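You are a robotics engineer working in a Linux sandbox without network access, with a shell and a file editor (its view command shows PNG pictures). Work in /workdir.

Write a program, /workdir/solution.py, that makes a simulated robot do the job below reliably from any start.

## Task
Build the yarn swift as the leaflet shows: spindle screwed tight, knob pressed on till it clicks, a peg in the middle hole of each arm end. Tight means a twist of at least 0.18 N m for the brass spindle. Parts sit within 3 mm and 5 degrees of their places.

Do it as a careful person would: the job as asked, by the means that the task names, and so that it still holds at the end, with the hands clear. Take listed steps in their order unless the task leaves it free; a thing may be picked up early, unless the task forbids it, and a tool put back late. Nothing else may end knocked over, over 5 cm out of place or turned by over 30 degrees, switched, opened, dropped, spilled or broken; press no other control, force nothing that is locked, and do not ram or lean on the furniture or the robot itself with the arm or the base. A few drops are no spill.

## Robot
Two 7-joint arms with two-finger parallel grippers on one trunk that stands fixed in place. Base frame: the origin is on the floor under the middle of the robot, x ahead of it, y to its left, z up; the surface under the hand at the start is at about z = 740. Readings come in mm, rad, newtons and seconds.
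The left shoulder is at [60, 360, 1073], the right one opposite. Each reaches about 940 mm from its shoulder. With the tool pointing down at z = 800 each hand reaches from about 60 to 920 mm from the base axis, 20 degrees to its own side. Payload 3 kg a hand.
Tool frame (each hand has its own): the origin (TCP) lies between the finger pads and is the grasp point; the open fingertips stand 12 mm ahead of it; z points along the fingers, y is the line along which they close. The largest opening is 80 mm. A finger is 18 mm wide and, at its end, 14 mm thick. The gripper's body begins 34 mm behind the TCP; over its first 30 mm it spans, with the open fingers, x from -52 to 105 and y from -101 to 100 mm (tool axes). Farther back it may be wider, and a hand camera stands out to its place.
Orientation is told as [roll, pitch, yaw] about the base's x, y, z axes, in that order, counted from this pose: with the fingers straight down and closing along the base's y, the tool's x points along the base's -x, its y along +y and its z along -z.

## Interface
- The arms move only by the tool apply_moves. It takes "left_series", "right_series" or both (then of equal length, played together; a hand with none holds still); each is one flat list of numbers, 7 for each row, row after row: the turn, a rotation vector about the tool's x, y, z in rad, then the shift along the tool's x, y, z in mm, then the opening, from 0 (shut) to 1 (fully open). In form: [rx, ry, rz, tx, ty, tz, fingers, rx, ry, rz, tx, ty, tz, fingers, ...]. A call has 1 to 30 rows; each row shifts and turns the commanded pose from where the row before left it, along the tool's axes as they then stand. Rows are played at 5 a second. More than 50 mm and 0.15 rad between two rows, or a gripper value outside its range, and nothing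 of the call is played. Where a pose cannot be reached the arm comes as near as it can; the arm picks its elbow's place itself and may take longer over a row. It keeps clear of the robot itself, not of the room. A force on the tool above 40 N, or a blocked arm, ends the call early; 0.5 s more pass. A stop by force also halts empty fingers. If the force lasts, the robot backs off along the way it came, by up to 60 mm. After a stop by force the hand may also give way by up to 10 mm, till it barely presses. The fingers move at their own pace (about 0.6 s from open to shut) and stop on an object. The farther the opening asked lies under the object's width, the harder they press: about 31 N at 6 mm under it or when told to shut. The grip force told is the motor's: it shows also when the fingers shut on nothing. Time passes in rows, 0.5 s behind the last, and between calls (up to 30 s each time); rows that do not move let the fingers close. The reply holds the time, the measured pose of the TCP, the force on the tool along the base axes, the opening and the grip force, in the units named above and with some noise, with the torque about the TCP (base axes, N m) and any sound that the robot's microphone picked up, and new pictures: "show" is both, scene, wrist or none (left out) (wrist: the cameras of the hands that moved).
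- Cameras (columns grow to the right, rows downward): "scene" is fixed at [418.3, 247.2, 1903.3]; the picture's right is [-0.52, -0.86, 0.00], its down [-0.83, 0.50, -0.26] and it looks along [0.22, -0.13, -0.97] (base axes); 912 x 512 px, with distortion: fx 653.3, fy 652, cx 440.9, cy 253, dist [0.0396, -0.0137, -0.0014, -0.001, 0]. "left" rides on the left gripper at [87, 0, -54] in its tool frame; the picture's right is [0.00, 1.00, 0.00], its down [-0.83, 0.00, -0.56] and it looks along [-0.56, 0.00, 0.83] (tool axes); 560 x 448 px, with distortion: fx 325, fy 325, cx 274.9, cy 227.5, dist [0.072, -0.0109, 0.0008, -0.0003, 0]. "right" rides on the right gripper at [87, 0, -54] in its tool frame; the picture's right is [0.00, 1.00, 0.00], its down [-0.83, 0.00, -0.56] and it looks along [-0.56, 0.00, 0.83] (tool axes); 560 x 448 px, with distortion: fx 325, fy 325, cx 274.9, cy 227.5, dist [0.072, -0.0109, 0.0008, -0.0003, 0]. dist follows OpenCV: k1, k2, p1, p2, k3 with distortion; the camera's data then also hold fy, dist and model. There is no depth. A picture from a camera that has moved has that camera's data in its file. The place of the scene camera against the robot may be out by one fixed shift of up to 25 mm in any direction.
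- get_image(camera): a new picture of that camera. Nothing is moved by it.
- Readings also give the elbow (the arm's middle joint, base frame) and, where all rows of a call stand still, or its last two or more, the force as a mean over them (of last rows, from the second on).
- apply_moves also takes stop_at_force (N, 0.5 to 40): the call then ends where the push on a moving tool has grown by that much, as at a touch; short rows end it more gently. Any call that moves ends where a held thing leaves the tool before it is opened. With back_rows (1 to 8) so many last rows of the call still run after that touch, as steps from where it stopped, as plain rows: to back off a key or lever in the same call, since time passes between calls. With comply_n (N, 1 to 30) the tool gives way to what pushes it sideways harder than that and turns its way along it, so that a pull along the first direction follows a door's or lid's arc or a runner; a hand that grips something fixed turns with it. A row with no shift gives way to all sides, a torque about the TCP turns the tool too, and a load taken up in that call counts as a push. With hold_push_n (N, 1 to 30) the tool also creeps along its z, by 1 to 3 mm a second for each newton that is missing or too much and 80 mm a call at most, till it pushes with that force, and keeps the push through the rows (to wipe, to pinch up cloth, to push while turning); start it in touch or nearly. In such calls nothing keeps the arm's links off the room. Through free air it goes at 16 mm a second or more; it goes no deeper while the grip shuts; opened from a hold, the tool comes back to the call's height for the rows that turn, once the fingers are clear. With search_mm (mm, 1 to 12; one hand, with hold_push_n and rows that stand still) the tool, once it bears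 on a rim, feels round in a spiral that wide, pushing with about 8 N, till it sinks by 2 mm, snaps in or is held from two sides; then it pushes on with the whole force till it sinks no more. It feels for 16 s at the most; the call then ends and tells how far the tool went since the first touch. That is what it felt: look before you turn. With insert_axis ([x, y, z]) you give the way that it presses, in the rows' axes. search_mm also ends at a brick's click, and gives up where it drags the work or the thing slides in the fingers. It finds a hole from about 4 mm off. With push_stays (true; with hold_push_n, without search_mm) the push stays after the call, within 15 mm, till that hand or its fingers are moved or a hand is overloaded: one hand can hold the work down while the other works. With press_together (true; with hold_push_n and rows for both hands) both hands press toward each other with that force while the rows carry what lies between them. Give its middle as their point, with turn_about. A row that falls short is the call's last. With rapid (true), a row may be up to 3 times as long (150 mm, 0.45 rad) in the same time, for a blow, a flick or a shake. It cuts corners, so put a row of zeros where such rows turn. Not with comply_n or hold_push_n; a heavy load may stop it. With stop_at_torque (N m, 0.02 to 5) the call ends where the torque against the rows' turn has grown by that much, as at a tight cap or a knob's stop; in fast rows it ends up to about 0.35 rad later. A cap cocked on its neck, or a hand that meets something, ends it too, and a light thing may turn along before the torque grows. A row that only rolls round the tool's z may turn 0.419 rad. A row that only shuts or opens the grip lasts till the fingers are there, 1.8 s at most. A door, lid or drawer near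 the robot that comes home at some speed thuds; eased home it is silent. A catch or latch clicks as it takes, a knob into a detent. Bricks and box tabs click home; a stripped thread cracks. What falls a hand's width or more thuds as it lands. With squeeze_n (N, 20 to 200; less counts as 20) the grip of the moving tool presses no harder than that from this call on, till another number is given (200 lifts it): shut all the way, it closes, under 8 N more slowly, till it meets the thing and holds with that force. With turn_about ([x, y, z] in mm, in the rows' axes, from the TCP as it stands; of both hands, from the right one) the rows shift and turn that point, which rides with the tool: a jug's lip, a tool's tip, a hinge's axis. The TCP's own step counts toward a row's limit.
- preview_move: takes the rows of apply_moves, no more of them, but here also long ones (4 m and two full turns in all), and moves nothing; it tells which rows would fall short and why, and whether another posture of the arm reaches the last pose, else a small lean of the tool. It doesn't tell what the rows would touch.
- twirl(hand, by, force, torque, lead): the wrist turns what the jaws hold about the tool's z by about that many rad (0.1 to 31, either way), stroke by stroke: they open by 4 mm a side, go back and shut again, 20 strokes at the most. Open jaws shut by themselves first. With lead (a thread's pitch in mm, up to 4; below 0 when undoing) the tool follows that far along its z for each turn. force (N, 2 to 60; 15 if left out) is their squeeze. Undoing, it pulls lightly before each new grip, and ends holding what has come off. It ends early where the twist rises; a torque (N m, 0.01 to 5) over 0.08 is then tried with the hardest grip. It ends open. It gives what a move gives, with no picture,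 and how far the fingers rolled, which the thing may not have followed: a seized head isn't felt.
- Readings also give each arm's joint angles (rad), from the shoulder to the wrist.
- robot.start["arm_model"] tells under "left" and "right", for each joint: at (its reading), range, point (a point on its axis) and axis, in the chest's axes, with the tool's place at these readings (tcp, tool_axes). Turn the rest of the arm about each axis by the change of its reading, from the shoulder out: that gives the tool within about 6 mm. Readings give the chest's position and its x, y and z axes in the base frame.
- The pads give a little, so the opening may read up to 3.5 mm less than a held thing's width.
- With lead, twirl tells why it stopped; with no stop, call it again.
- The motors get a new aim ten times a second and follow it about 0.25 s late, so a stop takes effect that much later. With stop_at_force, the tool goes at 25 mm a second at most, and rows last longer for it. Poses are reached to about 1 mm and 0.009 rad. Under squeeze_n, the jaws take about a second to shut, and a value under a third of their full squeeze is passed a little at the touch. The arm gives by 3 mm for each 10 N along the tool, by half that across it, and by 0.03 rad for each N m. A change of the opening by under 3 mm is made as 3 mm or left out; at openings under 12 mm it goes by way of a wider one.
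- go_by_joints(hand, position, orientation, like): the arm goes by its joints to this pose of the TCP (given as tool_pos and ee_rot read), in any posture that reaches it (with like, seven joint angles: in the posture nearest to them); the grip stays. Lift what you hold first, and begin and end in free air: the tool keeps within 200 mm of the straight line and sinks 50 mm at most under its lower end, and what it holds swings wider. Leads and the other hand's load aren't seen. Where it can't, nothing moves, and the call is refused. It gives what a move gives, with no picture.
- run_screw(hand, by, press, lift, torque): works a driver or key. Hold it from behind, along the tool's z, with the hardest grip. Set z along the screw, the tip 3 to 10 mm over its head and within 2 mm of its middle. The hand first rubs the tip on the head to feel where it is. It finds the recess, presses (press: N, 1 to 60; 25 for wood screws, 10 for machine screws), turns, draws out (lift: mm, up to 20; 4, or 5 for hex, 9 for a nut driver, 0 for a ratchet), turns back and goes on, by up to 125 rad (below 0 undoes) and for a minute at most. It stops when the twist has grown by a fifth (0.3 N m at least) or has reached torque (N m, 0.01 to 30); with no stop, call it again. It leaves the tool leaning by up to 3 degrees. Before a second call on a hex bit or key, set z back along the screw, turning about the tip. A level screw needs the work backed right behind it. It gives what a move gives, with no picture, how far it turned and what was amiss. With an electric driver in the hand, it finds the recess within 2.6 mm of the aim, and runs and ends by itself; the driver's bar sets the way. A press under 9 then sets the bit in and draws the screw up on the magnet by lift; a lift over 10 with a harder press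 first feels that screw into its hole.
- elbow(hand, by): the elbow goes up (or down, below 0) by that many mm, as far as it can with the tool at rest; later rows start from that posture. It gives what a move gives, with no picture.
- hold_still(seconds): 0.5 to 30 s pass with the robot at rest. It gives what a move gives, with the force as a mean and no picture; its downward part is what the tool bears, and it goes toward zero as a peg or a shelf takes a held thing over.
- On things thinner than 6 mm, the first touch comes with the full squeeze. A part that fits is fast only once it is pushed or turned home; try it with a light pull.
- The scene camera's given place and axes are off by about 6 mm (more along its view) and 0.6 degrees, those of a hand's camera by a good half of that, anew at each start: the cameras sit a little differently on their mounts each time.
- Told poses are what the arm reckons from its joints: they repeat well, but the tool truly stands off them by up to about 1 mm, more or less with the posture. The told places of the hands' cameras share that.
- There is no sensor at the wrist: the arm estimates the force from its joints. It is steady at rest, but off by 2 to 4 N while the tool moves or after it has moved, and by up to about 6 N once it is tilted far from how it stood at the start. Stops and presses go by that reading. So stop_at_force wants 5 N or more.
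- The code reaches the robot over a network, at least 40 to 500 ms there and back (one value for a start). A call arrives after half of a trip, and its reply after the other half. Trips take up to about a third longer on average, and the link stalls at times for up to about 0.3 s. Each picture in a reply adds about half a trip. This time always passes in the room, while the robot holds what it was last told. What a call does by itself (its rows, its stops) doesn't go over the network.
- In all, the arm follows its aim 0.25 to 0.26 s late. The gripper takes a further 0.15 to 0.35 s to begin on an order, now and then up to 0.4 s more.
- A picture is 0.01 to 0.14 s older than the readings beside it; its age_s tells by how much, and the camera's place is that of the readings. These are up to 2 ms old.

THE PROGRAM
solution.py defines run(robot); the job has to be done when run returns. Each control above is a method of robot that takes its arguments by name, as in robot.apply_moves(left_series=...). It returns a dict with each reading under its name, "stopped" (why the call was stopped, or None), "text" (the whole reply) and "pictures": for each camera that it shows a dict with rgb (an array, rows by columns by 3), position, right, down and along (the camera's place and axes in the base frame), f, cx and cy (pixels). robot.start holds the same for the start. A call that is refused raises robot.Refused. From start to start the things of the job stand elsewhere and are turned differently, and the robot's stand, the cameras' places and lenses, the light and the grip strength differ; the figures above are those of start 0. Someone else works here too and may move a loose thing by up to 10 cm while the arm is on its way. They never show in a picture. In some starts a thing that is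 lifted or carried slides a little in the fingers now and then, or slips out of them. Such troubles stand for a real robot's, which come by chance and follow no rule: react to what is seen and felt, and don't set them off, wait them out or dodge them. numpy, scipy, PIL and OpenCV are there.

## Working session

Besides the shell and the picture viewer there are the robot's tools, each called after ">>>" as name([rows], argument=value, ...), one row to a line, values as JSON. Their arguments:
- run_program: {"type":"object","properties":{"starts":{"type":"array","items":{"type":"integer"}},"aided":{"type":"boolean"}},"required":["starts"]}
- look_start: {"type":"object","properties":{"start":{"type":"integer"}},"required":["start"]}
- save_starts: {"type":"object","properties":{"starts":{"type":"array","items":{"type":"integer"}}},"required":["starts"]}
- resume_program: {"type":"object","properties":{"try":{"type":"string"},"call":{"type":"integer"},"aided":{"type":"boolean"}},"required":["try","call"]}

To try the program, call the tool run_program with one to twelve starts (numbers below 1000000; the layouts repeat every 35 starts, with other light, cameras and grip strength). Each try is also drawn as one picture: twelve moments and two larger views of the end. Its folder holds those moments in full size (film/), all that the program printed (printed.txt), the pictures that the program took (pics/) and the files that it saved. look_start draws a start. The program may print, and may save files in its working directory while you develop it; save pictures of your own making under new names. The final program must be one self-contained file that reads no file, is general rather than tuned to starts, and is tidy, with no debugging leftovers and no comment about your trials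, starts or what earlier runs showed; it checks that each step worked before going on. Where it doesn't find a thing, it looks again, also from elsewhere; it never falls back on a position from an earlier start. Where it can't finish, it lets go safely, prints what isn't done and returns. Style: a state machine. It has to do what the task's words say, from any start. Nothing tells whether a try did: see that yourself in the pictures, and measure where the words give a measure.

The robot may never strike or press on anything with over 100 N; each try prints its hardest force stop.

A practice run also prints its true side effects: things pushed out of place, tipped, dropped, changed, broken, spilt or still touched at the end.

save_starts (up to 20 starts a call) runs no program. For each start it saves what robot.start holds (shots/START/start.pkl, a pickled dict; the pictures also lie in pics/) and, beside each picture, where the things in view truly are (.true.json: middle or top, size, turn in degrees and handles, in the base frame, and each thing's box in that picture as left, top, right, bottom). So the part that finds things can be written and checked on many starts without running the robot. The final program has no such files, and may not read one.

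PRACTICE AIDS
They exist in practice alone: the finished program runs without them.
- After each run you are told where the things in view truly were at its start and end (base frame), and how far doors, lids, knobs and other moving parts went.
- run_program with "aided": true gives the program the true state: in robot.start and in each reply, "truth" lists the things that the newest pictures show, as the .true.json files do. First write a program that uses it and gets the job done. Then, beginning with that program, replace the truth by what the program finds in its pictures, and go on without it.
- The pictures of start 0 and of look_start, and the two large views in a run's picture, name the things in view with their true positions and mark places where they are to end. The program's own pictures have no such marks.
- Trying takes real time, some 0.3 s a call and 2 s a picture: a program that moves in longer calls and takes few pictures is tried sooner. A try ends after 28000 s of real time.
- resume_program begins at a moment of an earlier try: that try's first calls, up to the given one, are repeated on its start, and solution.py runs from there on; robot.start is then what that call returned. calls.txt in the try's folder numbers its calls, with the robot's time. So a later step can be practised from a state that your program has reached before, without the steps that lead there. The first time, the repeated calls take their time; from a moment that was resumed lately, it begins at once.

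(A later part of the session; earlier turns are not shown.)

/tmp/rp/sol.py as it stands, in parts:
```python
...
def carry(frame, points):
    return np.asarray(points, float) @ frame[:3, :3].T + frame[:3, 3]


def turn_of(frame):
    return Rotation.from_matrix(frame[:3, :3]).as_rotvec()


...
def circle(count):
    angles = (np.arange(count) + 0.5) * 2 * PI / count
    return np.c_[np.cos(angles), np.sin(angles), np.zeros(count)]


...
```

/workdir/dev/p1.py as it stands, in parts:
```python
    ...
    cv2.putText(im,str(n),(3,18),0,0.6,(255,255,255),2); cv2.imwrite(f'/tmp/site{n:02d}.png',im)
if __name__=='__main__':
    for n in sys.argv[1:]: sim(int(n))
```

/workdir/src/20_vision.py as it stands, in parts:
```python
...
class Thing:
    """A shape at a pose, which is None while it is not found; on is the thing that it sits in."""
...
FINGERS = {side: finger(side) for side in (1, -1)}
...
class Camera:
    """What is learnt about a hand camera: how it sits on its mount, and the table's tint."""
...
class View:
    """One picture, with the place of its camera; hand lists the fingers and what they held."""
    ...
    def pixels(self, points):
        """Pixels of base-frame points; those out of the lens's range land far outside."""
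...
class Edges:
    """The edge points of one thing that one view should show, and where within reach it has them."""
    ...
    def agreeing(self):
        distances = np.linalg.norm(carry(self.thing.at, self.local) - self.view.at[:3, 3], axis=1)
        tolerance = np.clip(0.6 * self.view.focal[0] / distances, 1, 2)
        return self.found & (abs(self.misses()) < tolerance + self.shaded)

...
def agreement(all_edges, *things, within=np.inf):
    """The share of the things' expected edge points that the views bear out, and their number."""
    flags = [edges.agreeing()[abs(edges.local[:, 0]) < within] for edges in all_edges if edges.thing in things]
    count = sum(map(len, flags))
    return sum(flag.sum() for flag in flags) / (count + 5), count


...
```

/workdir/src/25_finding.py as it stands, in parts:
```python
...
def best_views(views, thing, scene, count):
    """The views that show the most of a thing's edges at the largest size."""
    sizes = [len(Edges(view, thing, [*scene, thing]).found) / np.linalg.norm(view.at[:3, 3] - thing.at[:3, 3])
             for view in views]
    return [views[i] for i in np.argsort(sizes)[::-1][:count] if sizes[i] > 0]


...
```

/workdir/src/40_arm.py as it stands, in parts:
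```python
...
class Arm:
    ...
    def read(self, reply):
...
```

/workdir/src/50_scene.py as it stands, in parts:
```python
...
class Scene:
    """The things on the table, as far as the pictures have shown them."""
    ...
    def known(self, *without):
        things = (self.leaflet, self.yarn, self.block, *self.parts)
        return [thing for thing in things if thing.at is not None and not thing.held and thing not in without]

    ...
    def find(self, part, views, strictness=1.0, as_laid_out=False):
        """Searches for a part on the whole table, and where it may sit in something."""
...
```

```bash
cd /workdir; cat src/70_job.py; cat dev/harness.py dev/r6.py dev/c2.py
```

```text
# ---------------------------------------------------------------- the job

class State(Enum):
    SURVEY = auto()
    CHOOSE = auto()
    PICK = auto()
    DRAG = auto()
    PASS = auto()
    PLACE = auto()
    SCREW = auto()
    PRESS = auto()
    INSPECT = auto()
    RECOVER = auto()
    SEARCH = auto()
    FINISH = auto()
    DONE = auto()


# How far above its seat a part is still clear of what takes it.
ENTRY = {UPPER_FOOT: 20, SPINDLE: 10, LOWER_ARM: 31, UPPER_ARM: 31, KNOB: 10, PEG: 16}
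FREE_TURN, MOST_TURN = 22.0, 45.0  # the spindle surely runs free up to the first, and is home before the second
MOST_STROKES = 40
LEAD = 1.25 / (2 * PI)
HOLD_DOWN = 16.0  # keeps the feet from turning along with the spindle
TIGHT_TWIST = 0.24
PATIENCE = 45  # states that one step may go through


class Job(Worker):
    """The leaflet's steps as a state machine; each state's method returns the next state."""

    def __init__(self, robot):
        super().__init__(robot)
        self.robot = robot
        self.site = self.part = None
        self.tight = self.clicked = self.inspected = False
        self.effort, self.misses, self.free_turn = Counter(), 0, 0.0

    def run(self):
        state = State.SURVEY
        while state is not State.DONE:
            step = len(self.scene.swift())
            self.effort[step] += 1
            if self.effort[step] > PATIENCE:
                state = State.FINISH
            try:
                state = getattr(self, "on_" + state.name.lower())()
            except (Trouble, self.robot.Refused) as trouble:
                print(f"{state.name.lower()}: {trouble}")
                state = State.RECOVER

    def holder(self):
        return next((arm for arm in self.arms if arm.load), None)

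    def on_survey(self):
        scene = self.scene
        views = [arm.first_view for arm in self.arms] + self.scan()
        for arm in self.arms:
            arm.camera.learn_tint(views)
        scene.survey(views)
        spindle = scene.spindle
        point = carry(scene.block.at, (130, 0, 15)) if spindle.at is None else carry(spindle.at, (0, 0, 16))
        scene.find(spindle, views + self.study(point, 45, 2), as_laid_out=True)
        return State.CHOOSE

    def on_choose(self):
        scene, swift = self.scene, self.scene.swift()
        self.part = scene.lower_foot
        if self.part.at is None:
            return State.SEARCH
        if len(swift) == 1:
            self.site = choose_site(self.arms, self.part, scene.known(self.part), scene.table, self.site)
            if apart(self.site, self.part.at)[0] > 1:
                return State.PICK
        if scene.spindle in swift and not self.tight:
            return State.SCREW
        if scene.knob in swift and not self.clicked:
            return State.PRESS
        self.part = next((part for part in scene.parts if part not in swift), None)
        return State.INSPECT if not self.part else State.SEARCH if self.part.at is None else State.PICK

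    def plan_carry(self, held=None):
        """The part's next carry, and whether that ends in its seat; None where there is no way."""
        scene, part = self.scene, self.part
        goal = self.site if part is scene.lower_foot else scene.seats(part)[0][0]
        site = scene.lower_foot.at if scene.upper_foot.on else self.site
        reserved = [Thing("site", LOWER_ARM, site @ about("z", angle)) for angle in (0, PI / 2)]
        reserved = Obstacles(scene.known(part) + reserved, scene.table)
        regrip = bool(held) and self.misses > (part is not scene.spindle)
        plan = plan_carry(self.arms, part, goal, self.obstacles(part), reserved, held, regrip)
        return plan and (*plan, plan[2] is goal and part is not scene.lower_foot)

    def on_pick(self):
        plan = self.plan_carry()
        if not plan:
            return State.DRAG
        if not self.pick(self.part, plan[0]):
            return State.CHOOSE
        self.misses = 0
        if self.part is self.scene.spindle:
            self.free_turn, self.tight = FREE_TURN, False
        return State.PLACE

    def on_drag(self):
        """Slides a part that no grasp serves a little way over the table."""
        scene, part = self.scene, self.part
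        if part.on:
            raise Trouble(f"no hand can bring the {part.name} to its place")
        arm, tool, step = plan_drag(self.arms, part, self.obstacles(part))
        self.travel(arm, raised(tool))
        planned = part.at
        if not scene.track(part, [self.look(arm)]) or apart(planned, part.at)[0] > 4:
            raise Trouble(f"the {part.name} is not where it was")
        arm.set_opening(0)
        arm.feel(shift(z=-4) @ tool, 6)
        arm.push_along(step, 7)
        arm.ease_off()
        arm.withdraw(0)
        scene.put(part, shift(*step) @ part.at)
        return State.SEARCH

    def on_pass(self):
        """Gives an overturned bar a quarter turn by passing it to the other hand."""
        part, giver = self.part, self.holder()
        taker = next(arm for arm in self.arms if arm is not giver)
        tool, hold = plan_meeting(giver, taker, self.scene.known(), self.scene.table)
        spin = inverse(tool @ giver.in_hand) @ hold.at
        self.travel(giver, tool)
        self.look(giver)
        tool = part.at @ spin @ hold.grasp.tool
        taker.follow(self.route(taker, raised(tool, 110)))
        taker.move(raised(tool))
        taker.reach_for(part, tool, hold.grasp.width + 2 * hold.gap)
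        taker.grip(part, hold.grasp.width)
        giver.load, part.at = None, part.at @ spin
        taker.take(part, hold)
        giver.withdraw(8)
        self.park(giver)
        self.look(taker)
        return State.PLACE

    def on_place(self):
        scene, part, arm = self.scene, self.part, self.holder()
        if arm.hold.grasp.quarters:
            return State.PASS
        plan = self.plan_carry(arm.hold)
        if not plan:
            self.put_aside(arm)
            arm.withdraw(5)
            part.lose()
            raise Trouble(f"the {part.name} cannot be brought to its place as it is held")
        _, hold, end, seated = plan
        spun, taker = hold.at, None
        if seated:
            spin = inverse(end) @ spun
            self.misses += 1
            self.insert(arm, spin)
            seat, taker = scene.seats(part)[0]
            spun = seat @ spin
        else:
            self.travel(arm, shift(z=30) @ spun @ inverse(arm.in_hand))
            self.look(arm)
            if self.lower(arm, spun @ inverse(arm.in_hand), np.inf) > 14:
                raise Trouble(f"the {part.name} met something on the table")
        arm.withdraw(hold.gap)
        part.at, part.on = spun, taker
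        view = self.look(arm)
        if not scene.track(part, [view]) or (taker in scene.bars and scene.check(taker, [view]) is False):
            part.lose()
            raise Trouble(f"the {part.name} is not seen where it was put")
        return State.CHOOSE

    def insert(self, arm, spin):
        """Lowers the held part into its seat; the knob is pressed on as well."""
        part = arm.load
        tool = self.line_up(arm, spin, ENTRY[part.shape] + 4)
        play = {KNOB: 6, PEG: 0.5}.get(part.shape, 4)
        clicks = arm.clicks
        if self.lower(arm, tool, play, 1.5 if part.shape is PEG else 4) > play:
            arm.feel(shift(z=ENTRY[part.shape]) @ arm.tool, 15)
            raise Trouble(f"the {part.name} did not go in")
        if part.shape is KNOB:
            arm.press(26, 10)
            arm.ease_off()
            self.clicked = arm.clicks > clicks

    def on_screw(self):
        """Turns the spindle by its upper flange, in long strokes at first."""
        scene, spindle, foot = self.scene, self.scene.spindle, self.scene.upper_foot
        self.part = spindle

        def flange():
            return np.r_[foot.at[:2, 3], np.clip(spindle.at[2, 3] - scene.table.z, 20, 25.5) + scene.table.z + 33]

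        arm, start, swing = self.widest_swing(flange(), 32, self.obstacles(spindle))
        start = shift(*-flange()) @ start
        self.travel(arm, raised(shift(*flange()) @ start))
        views = [self.look(arm)]
        if not scene.track(foot, views):
            raise Trouble("the feet are not where they were")
        scene.find(spindle, views)
        if spindle.on is not foot:
            spindle.lose()
            raise Trouble("the spindle does not stand upright in the feet")
        arm.reach_for(spindle, shift(*flange()) @ start, 44)
        twists, turned = [], 0.0
        for _ in range(MOST_STROKES):
            arm.grip(spindle, 31.4)
            angle = min(swing, self.free_turn)
            if angle > 0.4:
                arm.roll(angle, 0.4, LEAD)
            else:
                angle = self.tighten(arm, min(swing, 2.4), twists)
            turned, self.free_turn = turned + angle, self.free_turn - angle
            spindle.at = shift(*flange() - (33 + LEAD * angle) * UP)
            if self.tight or turned > MOST_TURN:
                break
            arm.set_opening(44)
            arm.roll(-angle, 0.4)
            arm.move(shift(*flange()) @ start)
        arm.withdraw(6)
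        if not self.tight:
            spindle.lose()
            raise Trouble("the spindle does not draw tight")
        spindle.at = foot.at @ shift(z=20)
        views = [self.look(arm)]
        if not (scene.track(foot, views) or scene.find_group(scene.lower_foot, views)):
            raise Trouble("the feet have moved")
        return State.CHOOSE

    def tighten(self, arm, swing, twists):
        """Turns in small steps, holding the work down, until the twist stays high; returns the angle."""
        angle = 0.0
        while angle < swing - 0.29 and not self.tight and arm.width > 29:
            idle = np.clip(np.median([0, *twists[:-4]]), -0.05, 0.1)
            step = 0.1 if twists and max(twists[-2:]) > idle + 0.16 else 0.3
            arm.roll(step, 0.1, hold_push_n=HOLD_DOWN)
            angle += step
            twists.append(arm.moment[2])
            self.tight = sum(twists[-4:]) / 4 > idle + TIGHT_TWIST
        arm.ease_off()
        return angle

    def on_press(self):
        """Presses the knob home with the shut fingertips."""
        scene, knob = self.scene, self.scene.knob
        self.part, obstacles = knob, self.obstacles(knob)
        tips = [tool_at(carry(knob.at, (0, 0, 28.5 + 12)), yaw) for yaw in np.arange(12) * PI / 6]
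        ways = [(Posture(arm, tool).strain()[0], arm, tool) for arm in self.arms for tool in tips
                if Posture(arm, [tool, raised(tool)]).possible().all() and obstacles.room(arm, tool, 0)[0]]
        if not ways:
            raise Trouble("no hand can press the knob")
        _, arm, tool = min(ways, key=lambda way: way[0])
        tool = inverse(knob.at) @ tool
        self.travel(arm, raised(knob.at @ tool))
        if not scene.track(scene.upper_arm, [self.look(arm)]):
            raise Trouble("the swift is not where it was")
        tool, clicks = knob.at @ tool, arm.clicks
        arm.set_opening(0)
        arm.feel(shift(z=-3) @ tool, 8)
        arm.press(30, 10)
        self.clicked = arm.clicks > clicks or arm.tool[2, 3] < tool[2, 3] + 1
        arm.ease_off()
        arm.withdraw(0)
        if not self.clicked:
            raise Trouble("the knob does not click")
        return State.CHOOSE

    def on_inspect(self):
        """Looks at the finished swift from several sides."""
        scene = self.scene
        self.part = scene.lower_foot
        missing = scene.refresh(self.study(carry(scene.lower_foot.at, (0, 0, 70)), 150, 3))
        if missing:
            raise Trouble(f"the {missing[0].name} is not in its place")
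        self.inspected = len(scene.swift()) == len(scene.parts)
        return State.FINISH if self.inspected else State.CHOOSE

    def on_recover(self):
        """Frees the hands from what they were at."""
        for arm in self.arms:
            arm.ease_off()
            if arm.load:
                arm.feel(shift(z=30) @ arm.tool, 20)
            elif arm.opening < FULL_OPENING:
                arm.withdraw(5)
        return State.SEARCH

    def on_search(self):
        """Looks again around the thing last worked on, then farther and farther from it."""
        scene, holder = self.scene, self.holder()
        wanted = scene.lower_foot if holder else self.part
        views, rounds = [self.look(arm) for arm in self.arms if not self.parked(arm)], Counter()
        while wanted:
            start = wanted.last_seen if wanted.at is None else wanted.at[:3, 3]
            spots = [start, start, *sorted(scene.table.spots(), key=lambda spot: np.linalg.norm(spot - start))]
            if rounds[wanted] == len(spots):
                self.effort[len(scene.swift())] += PATIENCE // 2
                raise Trouble(f"the {wanted.name} is not to be seen")
            views += self.study(np.r_[spots[rounds[wanted]][:2], scene.table.z + 20], 130, 2, views)
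            rounds[wanted] += 1
            wanted = next((thing for thing in scene.refresh(views) if rounds[thing] < 2 or thing in (scene.lower_foot, self.part)), None)
        return State.PLACE if holder else State.CHOOSE

    def on_finish(self):
        """Lets go safely, clears the hands and tells what is not done."""
        scene = self.scene
        for arm in self.arms:
            with contextlib.suppress(Trouble, self.robot.Refused):
                if arm.load:
                    self.put_aside(arm)
            with contextlib.suppress(Trouble, self.robot.Refused):
                if arm.opening < FULL_OPENING:
                    arm.withdraw(5)
                self.park(arm)
        undone = [f"{part.name} not fitted" for part in scene.parts if part not in scene.swift()]
        undone += ["spindle not tight"] * (not self.tight) + ["knob not clicked"] * (not self.clicked)
        undone += ["last check not passed"] * (not self.inspected)
        print("Not done: " + "; ".join(undone) if undone else "The yarn swift is built.")
        return State.DONE

    def put_aside(self, arm):
        """Lowers the held part onto a bare spot of the table, or failing that where it is."""
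        with contextlib.suppress(Trouble):
            for spot in open_spots([arm], self.obstacles(), 160, 1):
                self.travel(arm, shift(*(spot - arm.load.at[:3, 3]) * (1, 1, 0)) @ arm.tool)
        arm.feel(shift(z=self.scene.table.z - lowest(arm.hand_at(arm.tool))) @ arm.tool, 8)


def run(robot):
    Job(robot).run()


# ======== dev harness
import os, pickle, time
_LOG=open('log.txt','w')
def L(*a):
    s=' '.join(str(np.round(x,2)) if isinstance(x,(float,np.ndarray,np.floating)) else str(x) for x in a)
    _LOG.write(s+'\n'); _LOG.flush()
def P(*a):
    L(*a); print(*[np.round(x,2) if isinstance(x,(float,np.ndarray,np.floating)) else x for x in a])
np.set_printoptions(suppress=True,linewidth=200)
class Cap(BaseException): pass
CAP=800
class Spy:
    def __init__(s,r): s.t0=time.time(); s.r=r; s.start=r.start; s.Refused=r.Refused; s.n=0; s.pics=0; s.f=open('replies.pkl','wb'); s.save(r.start)
    def save(s,rep):
        d=dict(rep); d['pictures']={k:{a:b for a,b in p.items() if a!='rgb'} for k,p in (rep.get('pictures') or {}).items()}; pickle.dump(d,s.f); s.f.flush()
    def __getattr__(s,k):
        f=getattr(s.r,k)
        def g(**kw):
            s.n+=1
            if s.n>CAP or time.time()-s.t0>1500: P('HARNESS CAP',s.n); raise Cap()
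            try: rep=f(**kw)
            except s.Refused as e: s.save({'refused':str(e)}); L('#%d'%s.n,k,'REFUSED',str(e)[:200]); raise
            s.save(rep)
            h='left' if ('left_series' in kw or kw.get('hand')=='left' or kw.get('camera')=='left') else 'right'
            o={a:b for a,b in kw.items() if not a.endswith('series') and a not in('hand','camera')}
            if k=='get_image': s.pics+=1; L('#%d'%s.n,'pic',s.pics,h)
            else:
                ser=kw.get(h+'_series',[])
                L('#%d'%s.n,k if k!='apply_moves' else 'mv%d'%(len(ser)//7),h[0],o or '','t%.0f'%rep['clock'],np.array(rep[h+'_tool_pos']),'F',np.array(rep[h+'_contact_force']),'M',np.array(rep[h+'_moment']),'w',rep[h+'_gripper_width'],'q',np.array(rep[h+'_joint angles'])[:3],(rep['stopped'] or '').replace('the force on the tool changed by as much as was asked','FORCE')[:260],
                  ' | '.join(l for l in rep['text'].split('\n') if l and not l.startswith(('stops so far','left_','right_','chest','clock','left joints','right joints','stopped'))))
            return rep
        return g
def six(T): return np.r_[T[:3,3],np.degrees(turn_of(T))]
def overlay(view,things,scene,name):
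    im=cv2.resize(view.rgb.astype(np.uint8)[:,:,::-1],None,fx=2,fy=2,interpolation=cv2.INTER_CUBIC)
    for t in things:
        if t.at is None: continue
        e=Edges(view,t,scene,2)
        for p,ok,f in zip(view.pixels(carry(t.at,e.local)),e.agreeing(),e.found):
            cv2.circle(im,tuple(int(round(x)) for x in ((p+.5)*2-.5)*16),20,(0,255,0) if ok else (0,0,255) if f else (255,0,255),-1,cv2.LINE_AA,4)
    cv2.imwrite(name+'.jpg',im[::-1,::-1])
SPY=None
_track=Scene.track
def track(s,thing,views,*a,**k):
    b=thing.at.copy(); r=_track(s,thing,views,*a,**k)
    E=[Edges(v,thing,s.known(),2) for v in views]
    L('   track',thing.name,r,'%.2f/%d'%agreement(E,thing),'sup',support(E),'vague',vagueness(E,thing.at[:3,3]),'d',(thing.at[:3,3]-b[:3,3]),np.degrees(turn_of(inverse(b)@thing.at)))
    overlay(views[-1],s.known(),s.known(),'o%03d'%SPY.n); return r
Scene.track=track
_tl=Scene.track_load
def tl(s,arm,view,*a,**k):
    b=arm.tool@arm.in_hand; r=_tl(s,arm,view,*a,**k); d=arm.load.at
    L('   load',arm.load.name,r,'d(tool)',arm.tool[:3,:3].T@(d[:3,3]-b[:3,3]),np.degrees(arm.tool[:3,:3].T@turn_of(d@inverse(b))))
    overlay(view,s.known()+[arm.load],s.known()+[arm.load],'l%03d'%SPY.n); return r
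Scene.track_load=tl
_fo=Arm.follow
def fo(s,tools):
    _fo(s,tools); L('   err',s.tool[:3,3]-tools[-1][:3,3],np.degrees(turn_of(s.tool@inverse(tools[-1]))))
Arm.follow=fo
def desc(h):
    g=h.grasp.tool; return '%s(%.0f,%.0f|w%.0f l%.0f g%.0f c%.0f)'%(h.arm.name[0],g[0,3],g[2,3],h.grasp.width,np.degrees(math.acos(-h.tool[2,2]-1e-9)),h.gap,h.cost)
def dump(scene,name='scene'):
    pickle.dump(dict(things=[(t.name,t.at) for t in scene.known()],table=(scene.table.z,scene.table.inset,scene.table.left,scene.table.right)),open(name+'.pkl','wb'))

_run=run
def run(robot):
    global SPY
    SPY=Spy(robot)
    try: _run(SPY)
    except Cap: pass
    L('REAL',time.time()-SPY.t0)
def _hook(name):
    f=getattr(Job,name)
    def g(s):
        global JOB; JOB=s
        L('==',name,s.part.name if s.part else '')
        try: r=f(s)
        except Trouble as e: L('!!',e); raise
        if name=='on_survey': dump(s.scene); L('table',s.scene.table.z)
        return r
    setattr(Job,name,g)
_pc=Job.plan_carry
def pc(s,held=None):
    p=_pc(s,held)
    if not p: L("   plan None"); return p
    L('   plan',s.part.name,desc(p[0]),'>' if p[3] else '~',desc(p[1]) if p[1] else None); return p
Job.plan_carry=pc
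_lo=Worker.lower
def lo(s,arm,tool,*a):
    n=SPY.n; r=_lo(s,arm,tool,*a); L('   LOWER',arm.load.name,'in',SPY.n-n,six(inverse(tool@arm.in_hand)@arm.load.at)[:3].round(1)); return r
Worker.lower=lo
def hooks():
    for n in dir(Job):
        if n.startswith('on_'): _hook(n)

_fi=Scene.find
def fi(s,part,views,*a,**k):
    _fi(s,part,views,*a,**k)
    if part.at is None: L('   find',part.name,None)
    else:
        V=best_views(views,part,s.known(part),3); L('   find',part.name,six(part.at).round(),part.on and part.on.name,'%.2f/%d'%agreement([Edges(v,part,s.known(),2) for v in V],part))
        if not k and V: overlay(V[0],s.known(),s.known(),'f%03d'%SPY.n)
Scene.find=fi
_pcn=pin_contrast
def pin_contrast(*a):
    r=_pcn(*a); L('   pin',r); return r
_ti=Job.tighten
def ti(s,arm,swing,twists):
    n=len(twists); r=_ti(s,arm,swing,twists); L('   TWIST',s.free_turn-r,np.array(twists[n:]),s.tight); return r
Job.tighten=ti
hooks()
# find test on the views of a recorded search: run upto partname
import sys,replay as R,pickle,numpy as np,os,glob,time
run,upto=sys.argv[1],int(sys.argv[2]); d='/workdir/runs/'+run; w='/tmp/rp_'+run; os.makedirs(w,exist_ok=True); os.chdir(w)
ns={'__name__':'old'}; exec(compile(open(d+'/solution.py').read(),'old','exec'),ns); ns['overlay']=ns['print']=lambda *a:None
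f=ns['Scene'].find; D=[]
def g(s,part,views,*a,**k):
    if ns['SPY'].n>=upto and part is ns['JOB'].part:
        T=[s.leaflet,s.yarn,s.block,*s.parts]
        D.append(dict(things=[(t.at,T.index(t.on) if t.on else None,t.last_seen) for t in T],table=vars(s.table),part=T.index(part),
          views=[dict(rgb=v.rgb.astype('uint8'),told=v.told,focal=v.focal,centre=v.centre,lens=v.lens,cam=vars(v.camera),hand=[(t.shape is ns['FINGERS'][1],t.at) for t in v.hand]) for v in views]))
        if len(D)==2: raise R.End()
    f(s,part,views,*a,**k)
ns['Scene'].find=g
try: ns['run'](R.Replay(d,999))
except R.End: pass
pickle.dump(D,open(f'/tmp/find_{run}.pkl','wb')); print(run,len(D))
# experiments on the collected in-hand views
import glob,pickle,numpy as np,sys,os
os.chdir('/tmp'); ns={'__name__':'s'}
exec(compile(''.join(open(f).read() for f in sorted(glob.glob('/workdir/src/[0-9]*.py'))),'sol','exec'),ns); globals().update(ns)
def load(pat='*'):
    for f in sorted(glob.glob(f'/tmp/ih_{pat}.pkl')):
        for d in pickle.load(open(f,'rb')):
            sc=Scene(); names={}
            for t in (sc.leaflet,sc.yarn,sc.block,*sc.parts): names.setdefault(t.name,[]).append(t)
            part=names[d['name']].pop()
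            for n,at in d['known']: names[n].pop().at=at
            cam=Camera(); cam.mount=d['mount']; cam.table_tint=d['tint']
            v=View(dict(rgb=d['rgb'],f=d['focal'][0],fy=d['focal'][1],cx=d['centre'][0],cy=d['centre'][1],dist=d['lens'],position=d['told'][:3,3],right=d['told'][:3,0],down=d['told'][:3,1],along=d['told'][:3,2]),cam,fingers_at(d['tool'],d['width']))
            part.at=d['tool']@d['anchor']; part.held=True
            yield f[8:-4],d,sc,part,v
```

```bash
cd /workdir/dev; cat > f2.py <<'EOF'
# find test on collected views
import glob,pickle,numpy as np,sys,os,time
os.chdir('/tmp'); ns={'__name__':'s'}
exec(compile(''.join(open(f).read() for f in sorted(glob.glob('/workdir/src/[0-9]*.py'))),'sol','exec'),ns); globals().update(ns)
def six(T): return np.r_[T[:3,3],np.degrees(turn_of(T))]
def overlay(view,things,scene,name):
    im=cv2.resize(view.rgb.astype(np.uint8)[:,:,::-1],None,fx=2,fy=2,interpolation=cv2.INTER_CUBIC)
    for t in things:
        if t.at is None: continue
        e=Edges(view,t,scene,2)
        for p,ok,f in zip(view.pixels(carry(t.at,e.local)),e.agreeing(),e.found):
            cv2.circle(im,tuple(int(round(x)) for x in ((p+.5)*2-.5)*16),20,(0,255,0) if ok else (0,0,255) if f else (255,0,255),-1,cv2.LINE_AA,4)
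    cv2.imwrite(name+'.jpg',im[::-1,::-1])
def load(run):
    for d in pickle.load(open(f'/tmp/find_{run}.pkl','rb')):
        sc=Scene(); T=[sc.leaflet,sc.yarn,sc.block,*sc.parts]
        for t,(at,on,ls) in zip(T,d['things']): t.at=at; t.on=T[on] if on is not None else None; t.last_seen=ls
        vars(sc.table).update(d['table']); V=[]
        for w in d['views']:
            cam=Camera(); vars(cam).update(w['cam']); told=w['told']
            V.append(View(dict(rgb=w['rgb'],f=w['focal'][0],fy=w['focal'][1],cx=w['centre'][0],cy=w['centre'][1],dist=w['lens'],position=told[:3,3],right=told[:3,0],down=told[:3,1],along=told[:3,2]),cam,[Thing('finger',FINGERS[1 if s else -1],at) for s,at in w['hand']]))
        yield sc,T[d['part']],V
if __name__=='__main__':
  np.set_printoptions(suppress=True,linewidth=200)
  _m=Scene.matches_on_top
  def m(s,shape,views):
      r=_m(s,shape,views); print('     top',[(round(a,2),six(b).round()) for a,b,_ in sorted(r,key=lambda x:-x[0])[:2]]); return r
  Scene.matches_on_top=m
  for run in sys.argv[1:]:
    for i,(sc,part,V) in enumerate(load(run)):
        t=time.time(); sc.find(part,V)
        if part.at is None: print(run,i,len(V),part.name,None,'%.1fs'%(time.time()-t)); continue
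        B=best_views(V,part,sc.known(part),3)
        print(run,i,len(V),part.name,six(part.at).round(),part.on and part.on.name,'%.2f/%d'%agreement([Edges(v,part,sc.known(),2) for v in B],part),'%.1fs'%(time.time()-t))
        if B: overlay(B[0],sc.known(),sc.known(),f'/tmp/f2_{run}_{i}')
EOF
export OMP_NUM_THREADS=1
(python f2.py 031_start16 031_start17 031_start18 031_start20 > /tmp/o1.txt 2>&1 &) ; python f2.py 031_start22 031_start23 031_start24 032_start135 > /tmp/o2.txt 2>&1; sleep 5; cat /tmp/o1.txt /tmp/o2.txt
```

```text
(no output)
```

```bash
cd /workdir/dev; ls -la /tmp/find_*.pkl; cat /tmp/o1.txt /tmp/o2.txt; for r in 031_start16 031_start17 031_start18 031_start20 031_start22 031_start23 031_start24 032_start135; do echo $r; grep -n "^!!\|find" ../runs/$r/log.txt | sed -n '11,16p' | cut -c1-140; done; cat replay.py
```

```text
-rw-r--r-- 1 agent agent 2230106 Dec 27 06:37 /tmp/find_031_start16.pkl
-rw-r--r-- 1 agent agent 5243167 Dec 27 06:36 /tmp/find_031_start17.pkl
-rw-r--r-- 1 agent agent 5243799 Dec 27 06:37 /tmp/find_031_start18.pkl
-rw-r--r-- 1 agent agent 5243167 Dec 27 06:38 /tmp/find_031_start20.pkl
-rw-r--r-- 1 agent agent 5244121 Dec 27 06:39 /tmp/find_031_start22.pkl
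-rw-r--r-- 1 agent agent 5243011 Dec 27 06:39 /tmp/find_031_start23.pkl
-rw-r--r-- 1 agent agent 5244121 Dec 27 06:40 /tmp/find_031_start24.pkl
-rw-r--r-- 1 agent agent 2230110 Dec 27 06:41 /tmp/find_032_start135.pkl
031_start16
66:   find spindle [ 785. -211.  755.  -81.   60.   81.] None 0.65/389
120:!! dropped upper foot
135:   find upper foot [636. 186. 739.   0.   0.  -1.] None 0.71/300
138:!! no hand can bring the upper foot to its place
153:!! no hand can bring the upper foot to its place
168:!! no hand can bring the upper foot to its place
031_start17
70:   find spindle [ 729. -232.  757.  127.    1. -127.] None 0.70/381
124:!! dropped upper foot
137:   find upper foot [710. 497. 741.   0.   0. 176.] None 0.98/290
247:!! the spindle did not go in
287:!! the spindle is not seen where it was put
299:   find spindle None
031_start18
66:   find spindle [ 836. -336.  755.  113.   26. -113.] None 0.77/379
89:!! dropped lower foot
106:   find lower foot [ 632. -131.  739.    0.    0.   36.] None 0.98/403
167:!! dropped spindle
183:   find spindle [ 640. -188.  773.  135.   44.  -80.] None 0.67/252
253:!! the spindle did not go in
031_start20
66:   find spindle [ 857. -154.  756.  -22.   88.   22.] None 0.76/384
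75:!! the lower foot is not where it was
86:   find lower foot [ 517. -158.  740.    0.    0.   89.] None 0.98/372
110:!! dropped lower foot
126:   find lower foot [635. -10. 740.   0.   0. 129.] None 0.93/379
169:!! the upper foot is not seen where it was put
031_start22
66:   find spindle [ 831. -169.  756.  112.   28. -112.] None 0.83/390
164:!! dropped spindle
185:   find spindle [ 768.   39.  756. -125.    4.  125.] None 0.88/248
348:!! dropped lower arm
361:   find lower arm [733. 596. 740.   0.   0.   8.] None 0.99/620
382:!! dropped lower arm
031_start23
66:   find spindle [ 814. -127.  757.   57.   76.  -57.] None 0.90/371
309:!! dropped lower arm
323:   find lower arm None
332:   find lower arm None
342:   find lower arm None
353:   find lower arm None
031_start24
66:   find spindle [ 884. -163.  756.  107.   34. -107.] None 0.73/386
163:!! dropped spindle
183:   find spindle [762.  26. 756. -29.  87.  29.] None 0.82/260
348:!! dropped lower arm
363:   find lower arm [650. 295. 741.   0.   0.   5.] None 0.98/632
465:!! dropped knob
032_start135
66:   find spindle [ 890. -322.  756.  116.   21. -116.] None 0.74/357
148:!! the spindle is not where it was
164:   find spindle [ 988. -314.  756.  127.    0. -127.] None 0.80/246
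409:!! the knob slipped out of the fingers
422:   find knob [ 816. -416.  751.  106.   21. -122.] None 0.69/128
430:!! the knob is not where it was
"""replay(run, upto) -> namespace of the current build, after replaying a recorded try"""
import pickle,os,sys,glob,cv2,numpy as np,traceback
class End(BaseException): pass
class Replay:
    class Refused(Exception): pass
    def __init__(s,d,upto):
        s.d=d; s.R=[]; s.n=0; s.upto=upto
        with open(d+'/replies.pkl','rb') as f:
            try:
                while True: s.R.append(pickle.load(f))
            except EOFError: pass
        s.files={k:sorted(glob.glob(f'{d}/pics/*_{k}.png'),key=lambda f:int(os.path.basename(f).split('_')[0])) for k in ('left','right','scene')}
        s.start=s.get(0)
    def get(s,n):
        r=s.R[n]
        if 'refused' in r: raise s.Refused(r['refused'])
        for k,p in r['pictures'].items(): p['rgb']=cv2.imread(s.files[k].pop(0))[:,:,::-1]
        return r
    def __getattr__(s,k):
        def g(**kw):
            s.n+=1
            if s.n>=len(s.R) or s.n>s.upto: raise End()
            r=s.get(s.n)
            if (k=='get_image')!=('left_tool_pos' not in r): print('diverged at',s.n); raise End()
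            return r
        return g
def replay(run,upto=10**6,patch=None):
    d=os.path.abspath('/workdir/runs/'+run); os.makedirs('/tmp/rp',exist_ok=True); os.chdir('/tmp/rp')
    src=''.join(open(f).read() for f in sorted(glob.glob('/workdir/src/[0-9]*.py')))+open('/workdir/dev/harness.py').read()
    open('/tmp/rp/sol.py','w').write(src); ns={'__name__':'sol'}; exec(compile(src,'/tmp/rp/sol.py','exec'),ns)
    if patch: patch(ns)
    try: ns['run'](Replay(d,upto))
    except End: pass
    return ns
```

```bash
cd /workdir/dev; sed -i "s/^os.chdir('\/tmp'); ns={'__name__':'s'}/os.chdir('\/tmp'); ns={'__name__':__name__}/" f2.py; export OMP_NUM_THREADS=1
(python f2.py 031_start16 031_start17 031_start18 031_start20 > /tmp/o1.txt 2>&1 &) ; python f2.py 031_start22 031_start23 031_start24 032_start135 > /tmp/o2.txt 2>&1; sleep 5; cat /tmp/o1.txt /tmp/o2.txt
```

```text
     top []
031_start16 0 2 upper foot [636. 186. 739.   0.   0.  -1.] None 0.71/300 9.2s
     top [(np.float64(0.69), array([ 578.,   11.,  777., -101.,   24.,   89.])), (np.float64(0.55), array([555.,  34., 777.,  33.,  87., -38.]))]
031_start17 0 2 spindle [ 578.   11.  777. -101.   24.   89.] None 0.79/241 3.3s
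     top [(np.float64(0.62), array([ 578.,   12.,  776., -102.,   31.,   94.])), (np.float64(0.53), array([555.,  34., 776.,  35.,  85., -35.]))]
031_start17 1 4 spindle [ 578.   12.  776. -102.   31.   94.] None 0.72/374 5.1s
     top [(np.float64(0.74), array([ 620., -115.,  776.,  -96.,   37.,   86.])), (np.float64(0.61), array([601., -89., 776.,  45.,  82., -40.]))]
031_start18 0 2 spindle [ 620. -115.  776.  -96.   37.   86.] None 0.88/241 2.7s
     top [(np.float64(0.65), array([ 620., -115.,  775.,  -96.,   43.,   90.])), (np.float64(0.54), array([601., -89., 775.,  43.,  83., -41.]))]
031_start18 1 4 spindle [ 620. -115.  775.  -96.   43.   90.] None 0.79/364 5.7s
     top [(np.float64(0.69), array([648.,  -5., 776., -24.,  87.,  20.])), (np.float64(0.69), array([648.,  -5., 776., -24.,  87.,  20.]))]
031_start20 0 2 spindle [648.  -5. 776. -24.  87.  20.] None 0.82/242 3.0s
     top [(np.float64(0.7), array([648.,  -5., 777., -26.,  86.,  18.])), (np.float64(0.69), array([648.,  -5., 777., -26.,  86.,  18.]))]
031_start20 1 4 spindle [648.  -5. 777. -26.  86.  18.] None 0.83/375 5.8s
     top [(np.float64(0.7), array([633., -62., 810.,  -0.,  -3.,   6.])), (np.float64(0.58), array([ 649.,  -62.,  827., -112.,  -21.,  118.]))]
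031_start22 0 2 knob [633. -62. 810.  -0.  -3.   6.] None 0.83/91 9.2s
     top [(np.float64(0.73), array([631., -63., 810.,  -2.,   1.,  -9.])), (np.float64(0.34), array([632., -77., 825., -79.,  47.,  50.]))]
031_start22 1 4 knob [631. -63. 810.  -2.   1.  -9.] None 0.89/185 13.4s
     top [(np.float64(0.7), array([543., 123., 761.,   0.,  -0.,   3.])), (np.float64(0.35), array([ 558.,  124.,  780., -179.,   -5.,   -0.]))]
031_start23 0 2 lower arm [543. 123. 761.   0.  -0.   3.] None 0.89/627 17.9s
     top [(np.float64(0.69), array([543., 123., 761.,  -0.,  -0.,   3.])), (np.float64(0.4), array([558., 124., 779., 178.,   5.,   0.]))]
031_start23 1 4 lower arm [543. 123. 761.  -0.  -0.   3.] None 0.85/944 18.9s
     top [(np.float64(0.7), array([579., 117., 810.,  -2.,  -1.,  -1.])), (np.float64(0.37), array([574., 105., 834., -23., 124.,  73.]))]
031_start24 0 2 knob [579. 117. 810.  -2.  -1.  -1.] None 0.74/101 6.5s
     top [(np.float64(0.67), array([579., 116., 811.,  -3.,  -1.,  -9.])), (np.float64(0.28), array([564., 119., 824.,  18.,  82.,  10.]))]
031_start24 1 4 knob [579. 116. 811.  -3.  -1.  -9.] None 0.82/168 10.9s
032_start135 0 2 knob [ 812. -415.  763.  140.   42.  -75.] None 0.88/134 1.2s
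```

```bash
cd /tmp; python -c "
import cv2,numpy as np
L=['f2_031_start16_0','f2_031_start17_0','f2_031_start22_0','f2_031_start23_0','f2_031_start24_0','f2_032_start135_0']
I=[cv2.resize(cv2.imread(f+'.jpg'),None,fx=.5,fy=.5,interpolation=cv2.INTER_AREA) for f in L]
cv2.imwrite('a.png',np.vstack([np.hstack(I[:3]),np.hstack(I[3:])]))"
```

```text
(no output)
```

View /tmp/a.png

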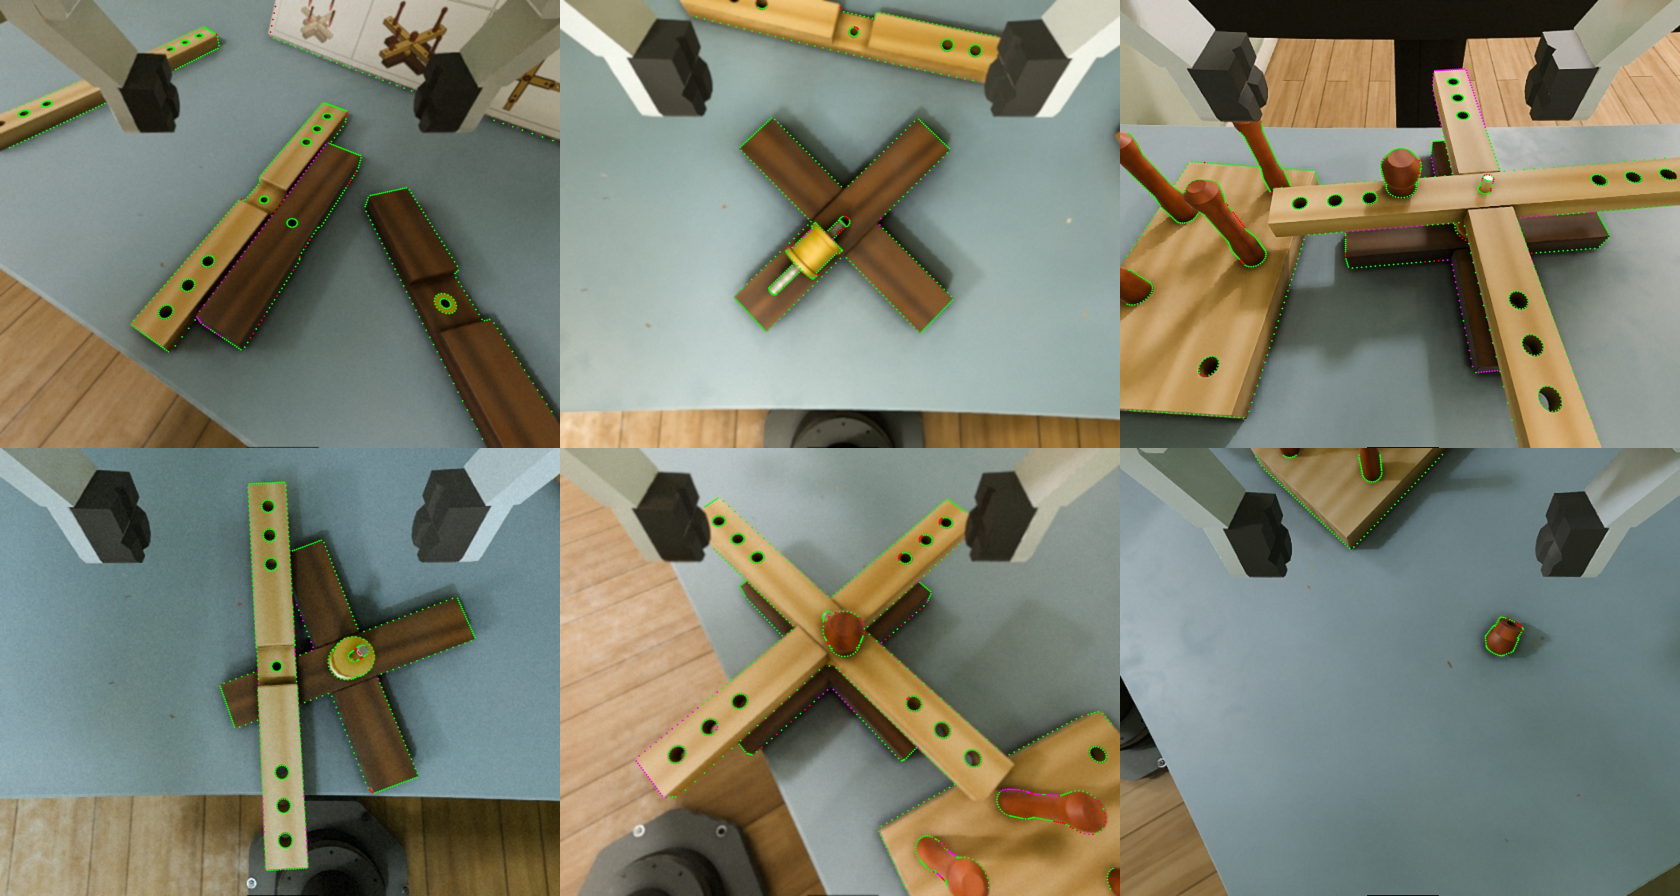

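```bash
cd /workdir; ./mk harness; cat dev/sum dev/ctx
```

```text
#!/bin/bash
cd /workdir/runs; for r in $1_*; do echo "${r#*_start}: $(grep -c '^#' $r/log.txt) $(grep '!!' $r/log.txt | sed 's/!! \(the \)\?//' | uniq -c | tr -s ' ' | tr '\n' ';' | cut -c1-260) $(grep -o '[a-z]* [a-z]* leant on something, up to [0-9]* N' $r/log.txt | sort | uniq | tail -1)"; done
#!/bin/bash
# ctx run pattern nth before after width
python3 - "$@" <<'PY'
import sys,re
r,pat=sys.argv[1:3]; a=[int(x) for x in sys.argv[3:]]+[None]*4
nth,b,af,w=a[0] or 1,a[1] if a[1] is not None else 10,a[2] or 0,a[3] or 200
L=[l.rstrip() for l in open(f'/workdir/runs/{r}/log.txt') if not l.startswith('   err') and ' pic ' not in l]
i=[k for k,l in enumerate(L) if pat in l][nth-1]
for l in L[max(i-b,0):i+af+1]:
    l=re.sub(r' M \[[^\]]*\]','',l); l=re.sub(r'; the commanded pose.*|\(the readings are from after the stop\)|hand out of reach, approached as far as the arm can| \((left|right) hand\)|, .insert_axis.: \[[^\]]*\]','',l)
    l=l.replace("'stop_at_force': ",'sf').replace("'hold_push_n': ",'hp'); print(re.sub(' +',' ',l)[:w])
PY
```

>>> run_program(starts=[169,141,142,146,151,156,159,160,162,163,164,166])

```text
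start 169: the program ran to its end; ended at 666 s after 337 calls; force stops 0; side effects: none; picture: runs/037_start169/film.png
truly, at the start (base frame, mm): 
truly, at the end (base frame, mm): lower foot middle [635.0, 46.0, 750.0], turned 8.0 degrees; upper foot middle [635.0, 46.0, 750.0], turned -82.0 degrees; swift arm middle [635.0, 46.0, 801.0], turned 8.0 degrees; swift arm middle [635.0, 46.0, 801.0], turned -83.0 degrees; yarn peg middle [744.0, 60.0, 844.0], turned -67.0 degrees; yarn peg middle [649.0, -63.0, 844.0], turned -77.0 degrees; top knob middle [635.0, 46.0, 828.0], turned 109.0 degrees; peg block middle [654.0, -235.0, 752.0], turned -87.0 degrees
place: the upper foot slipped out of the fingers
screw: the feet have moved
The yarn swift is built.

start 141: the program ran to its end; ended at 597 s after 328 calls; force stops 0; side effects: none; picture: runs/037_start141/film.png
truly, at the start (base frame, mm): 
truly, at the end (base frame, mm): lower foot middle [634.0, 2.0, 750.0], turned -154.0 degrees; upper foot middle [634.0, 2.0, 750.0], turned -64.0 degrees; swift arm middle [635.0, 1.0, 801.0], turned 27.0 degrees; swift arm middle [635.0, 1.0, 801.0], turned -63.0 degrees; yarn peg middle [733.0, 51.0, 844.0], turned -49.0 degrees; yarn peg middle [685.0, -97.0, 844.0], turned -92.0 degrees; yarn peg middle [585.0, 99.0, 844.0], turned -124.0 degrees; yarn peg middle [536.0, -48.0, 844.0], turned -78.0 degrees; brass spindle middle [634.0, 2.0, 783.0], turned 129.0 degrees; top knob middle [634.0, 2.0, 828.0], turned -90.0 degrees; peg block middle [690.0, -354.0, 752.0], turned -116.0 degrees
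place: the spindle is not where it was
The yarn swift is built.

start 142: the program ran to its end; ended at 643 s after 333 calls; force stops 0; side effects: none; picture: runs/037_start142/film.png
truly, at the start (base frame, mm): 
truly, at the end (base frame, mm): lower foot middle [664.0, 2.0, 750.0], turned 13.0 degrees; upper foot middle [664.0, 2.0, 750.0], turned 103.0 degrees; swift arm middle [665.0, 2.0, 801.0], turned 14.0 degrees; swift arm middle [665.0, 2.0, 801.0], turned -76.0 degrees; yarn peg middle [772.0, 28.0, 844.0], turned -79.0 degrees; yarn peg middle [691.0, -105.0, 844.0], turned -76.0 degrees; yarn peg middle [638.0, 109.0, 844.0], turned -90.0 degrees; yarn peg middle [558.0, -25.0, 844.0], turned -76.0 degrees; top knob middle [664.0, 2.0, 828.0], turned 117.0 degrees; peg block middle [684.0, -199.0, 752.0], turned -91.0 degrees
pick: the lower arm slipped out of the fingers
The yarn swift is built.

start 146: the program ran to its end; ended at 632 s after 337 calls; force stops 0; side effects: none; picture: runs/037_start146/film.png
truly, at the start (base frame, mm): 
truly, at the end (base frame, mm): lower foot middle [667.0, 1.0, 750.0], turned -155.0 degrees; upper foot middle [666.0, 1.0, 750.0], turned -65.0 degrees; swift arm middle [667.0, 1.0, 801.0], turned 25.0 degrees; swift arm middle [667.0, 1.0, 801.0], turned -66.0 degrees; yarn peg middle [766.0, 47.0, 844.0], turned -50.0 degrees; yarn peg middle [712.0, -99.0, 844.0], turned -95.0 degrees; yarn peg middle [621.0, 101.0, 844.0], turned -125.0 degrees; yarn peg middle [567.0, -46.0, 844.0], turned -95.0 degrees; brass spindle middle [667.0, 1.0, 783.0], turned -40.0 degrees; top knob middle [667.0, 1.0, 828.0], turned 115.0 degrees; peg block middle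 [738.0, -351.0, 752.0], turned -115.0 degrees
place: the knob slipped out of the fingers
The yarn swift is built.

start 151: the program ran to its end; ended at 617 s after 336 calls; force stops 0; side effects: none; picture: runs/037_start151/film.png
truly, at the start (base frame, mm): 
truly, at the end (base frame, mm): lower foot middle [638.0, 47.0, 750.0], turned 23.0 degrees; upper foot middle [637.0, 47.0, 750.0], turned -67.0 degrees; swift arm middle [637.0, 47.0, 801.0], turned -159.0 degrees; swift arm middle [638.0, 47.0, 801.0], turned -69.0 degrees; yarn peg middle [740.0, 87.0, 844.0], turned -69.0 degrees; yarn peg middle [677.0, -56.0, 844.0], turned -83.0 degrees; yarn peg middle [598.0, 150.0, 844.0], turned -129.0 degrees; yarn peg middle [535.0, 7.0, 844.0], turned -69.0 degrees; top knob middle [638.0, 47.0, 828.0], turned -163.0 degrees; peg block middle [705.0, -169.0, 752.0], turned -92.0 degrees
place: the lower arm did not go in
The yarn swift is built.

start 156: the program ran to its end; ended at 638 s after 304 calls; force stops 0; side effects: none; picture: runs/037_start156/film.png
truly, at the start (base frame, mm): 
truly, at the end (base frame, mm): lower foot middle [659.0, 29.0, 750.0], turned 101.0 degrees; upper foot middle [658.0, 29.0, 750.0], turned 11.0 degrees; swift arm middle [658.0, 29.0, 801.0], turned 102.0 degrees; swift arm middle [658.0, 29.0, 801.0], turned 12.0 degrees; yarn peg middle [766.0, 52.0, 844.0], turned -62.0 degrees; yarn peg middle [682.0, -79.0, 844.0], turned -78.0 degrees; yarn peg middle [635.0, 136.0, 844.0], turned -124.0 degrees; yarn peg middle [550.0, 6.0, 844.0], turned -63.0 degrees; top knob middle [659.0, 29.0, 828.0], turned 104.0 degrees; peg block middle [653.0, -208.0,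 752.0], turned -93.0 degrees
screw: the feet have moved
The yarn swift is built.

start 159: the program ran to its end; ended at 595 s after 328 calls; force stops 0; side effects: none; picture: runs/037_start159/film.png
truly, at the start (base frame, mm): 
truly, at the end (base frame, mm): lower foot middle [618.0, 16.0, 750.0], turned -123.0 degrees; upper foot middle [618.0, 17.0, 750.0], turned -33.0 degrees; swift arm middle [618.0, 17.0, 801.0], turned -124.0 degrees; swift arm middle [618.0, 17.0, 801.0], turned -34.0 degrees; yarn peg middle [556.0, -75.0, 844.0], turned -139.0 degrees; yarn peg middle [527.0, 78.0, 844.0], turned -94.0 degrees; brass spindle middle [618.0, 16.0, 783.0], turned -19.0 degrees; top knob middle [618.0, 16.0, 828.0], turned -132.0 degrees; peg block middle [603.0, -290.0, 752.0], turned -121.0 degrees
pick: the fingers missed the spindle
The yarn swift is built.

start 160: the program ran to its end; ended at 621 s after 352 calls; force stops 0; side effects: none; picture: runs/037_start160/film.png
truly, at the start (base frame, mm): 
truly, at the end (base frame, mm): lower foot middle [577.0, 31.0, 750.0], turned 109.0 degrees; upper foot middle [576.0, 31.0, 750.0], turned -161.0 degrees; swift arm middle [577.0, 31.0, 801.0], turned 19.0 degrees; swift arm middle [577.0, 31.0, 801.0], turned -71.0 degrees; yarn peg middle [681.0, 67.0, 844.0], turned -42.0 degrees; yarn peg middle [612.0, -73.0, 844.0], turned -71.0 degrees; yarn peg middle [542.0, 136.0, 844.0], turned -27.0 degrees; yarn peg middle [473.0, -5.0, 844.0], turned -41.0 degrees; brass spindle middle [577.0, 31.0, 783.0], turned 44.0 degrees; top knob middle [577.0, 31.0, 828.0], turned -20.0 degrees; peg block middle [750.0, -237.0, 752.0], turned -63.0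 degrees
place: the spindle did not go in
The yarn swift is built.

start 162: the program ran to its end; ended at 540 s after 149 calls; force stops 1, the hardest at 51 N; side effects: none; picture: runs/037_start162/film.png
truly, at the start (base frame, mm): 
truly, at the end (base frame, mm): 
place: the lower foot met something on the table
place: the lower foot met something on the table
place: the lower foot met something on the table
place: the right hand did not get through: out of reach
place: the right hand did not get through: stopped in row 13 (right hand): the force on the tool passed its limit at 51 N (the readings are from after the stop); the commanded pose is now the measured one
place: the lower foot slipped out of the fingers
HARNESS CAP 150

start 163: the program ran to its end; ended at 609 s after 331 calls; force stops 0; side effects: none; picture: runs/037_start163/film.png
truly, at the start (base frame, mm): 
truly, at the end (base frame, mm): lower foot middle [545.0, 59.0, 750.0], turned -167.0 degrees; upper foot middle [545.0, 59.0, 750.0], turned -77.0 degrees; swift arm middle [545.0, 59.0, 801.0], turned 13.0 degrees; swift arm middle [545.0, 59.0, 801.0], turned -77.0 degrees; yarn peg middle [651.0, 85.0, 844.0], turned -31.0 degrees; yarn peg middle [570.0, -49.0, 844.0], turned -73.0 degrees; yarn peg middle [520.0, 166.0, 844.0], turned -33.0 degrees; yarn peg middle [438.0, 33.0, 844.0], turned -33.0 degrees; brass spindle middle [545.0, 59.0, 783.0], turned -129.0 degrees; top knob middle [545.0, 59.0, 828.0], turned -59.0 degrees; peg block middle [716.0, -208.0, 752.0], turned -59.0 degrees
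place: the upper arm slipped out of the fingers
The yarn swift is built.

start 164: the program ran to its end; ended at 851 s after 147 calls; force stops 0; side effects: none; picture: runs/037_start164/film.png
truly, at the start (base frame, mm): 
truly, at the end (base frame, mm): 
search: the upper foot is not to be seen
HARNESS CAP 148

start 166: the program ran to its end; ended at 738 s after 351 calls; force stops 0; side effects: none; picture: runs/037_start166/film.png
truly, at the start (base frame, mm): 
truly, at the end (base frame, mm): lower foot middle [591.0, 104.0, 750.0], turned -162.0 degrees; upper foot middle [591.0, 104.0, 750.0], turned -72.0 degrees; swift arm middle [591.0, 104.0, 801.0], turned 17.0 degrees; swift arm middle [591.0, 104.0, 801.0], turned -73.0 degrees; yarn peg middle [696.0, 136.0, 844.0], turned -72.0 degrees; yarn peg middle [624.0, -2.0, 844.0], turned -87.0 degrees; yarn peg middle [558.0, 209.0, 844.0], turned -28.0 degrees; yarn peg middle [485.0, 71.0, 844.0], turned -71.0 degrees; brass spindle middle [591.0, 104.0, 783.0], turned 142.0 degrees; top knob middle [591.0, 104.0, 828.0], turned 88.0 degrees; peg block middle [577.0, -99.0, 752.0], turned -97.0 degrees
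place: the spindle did not go in
The yarn swift is built.
```

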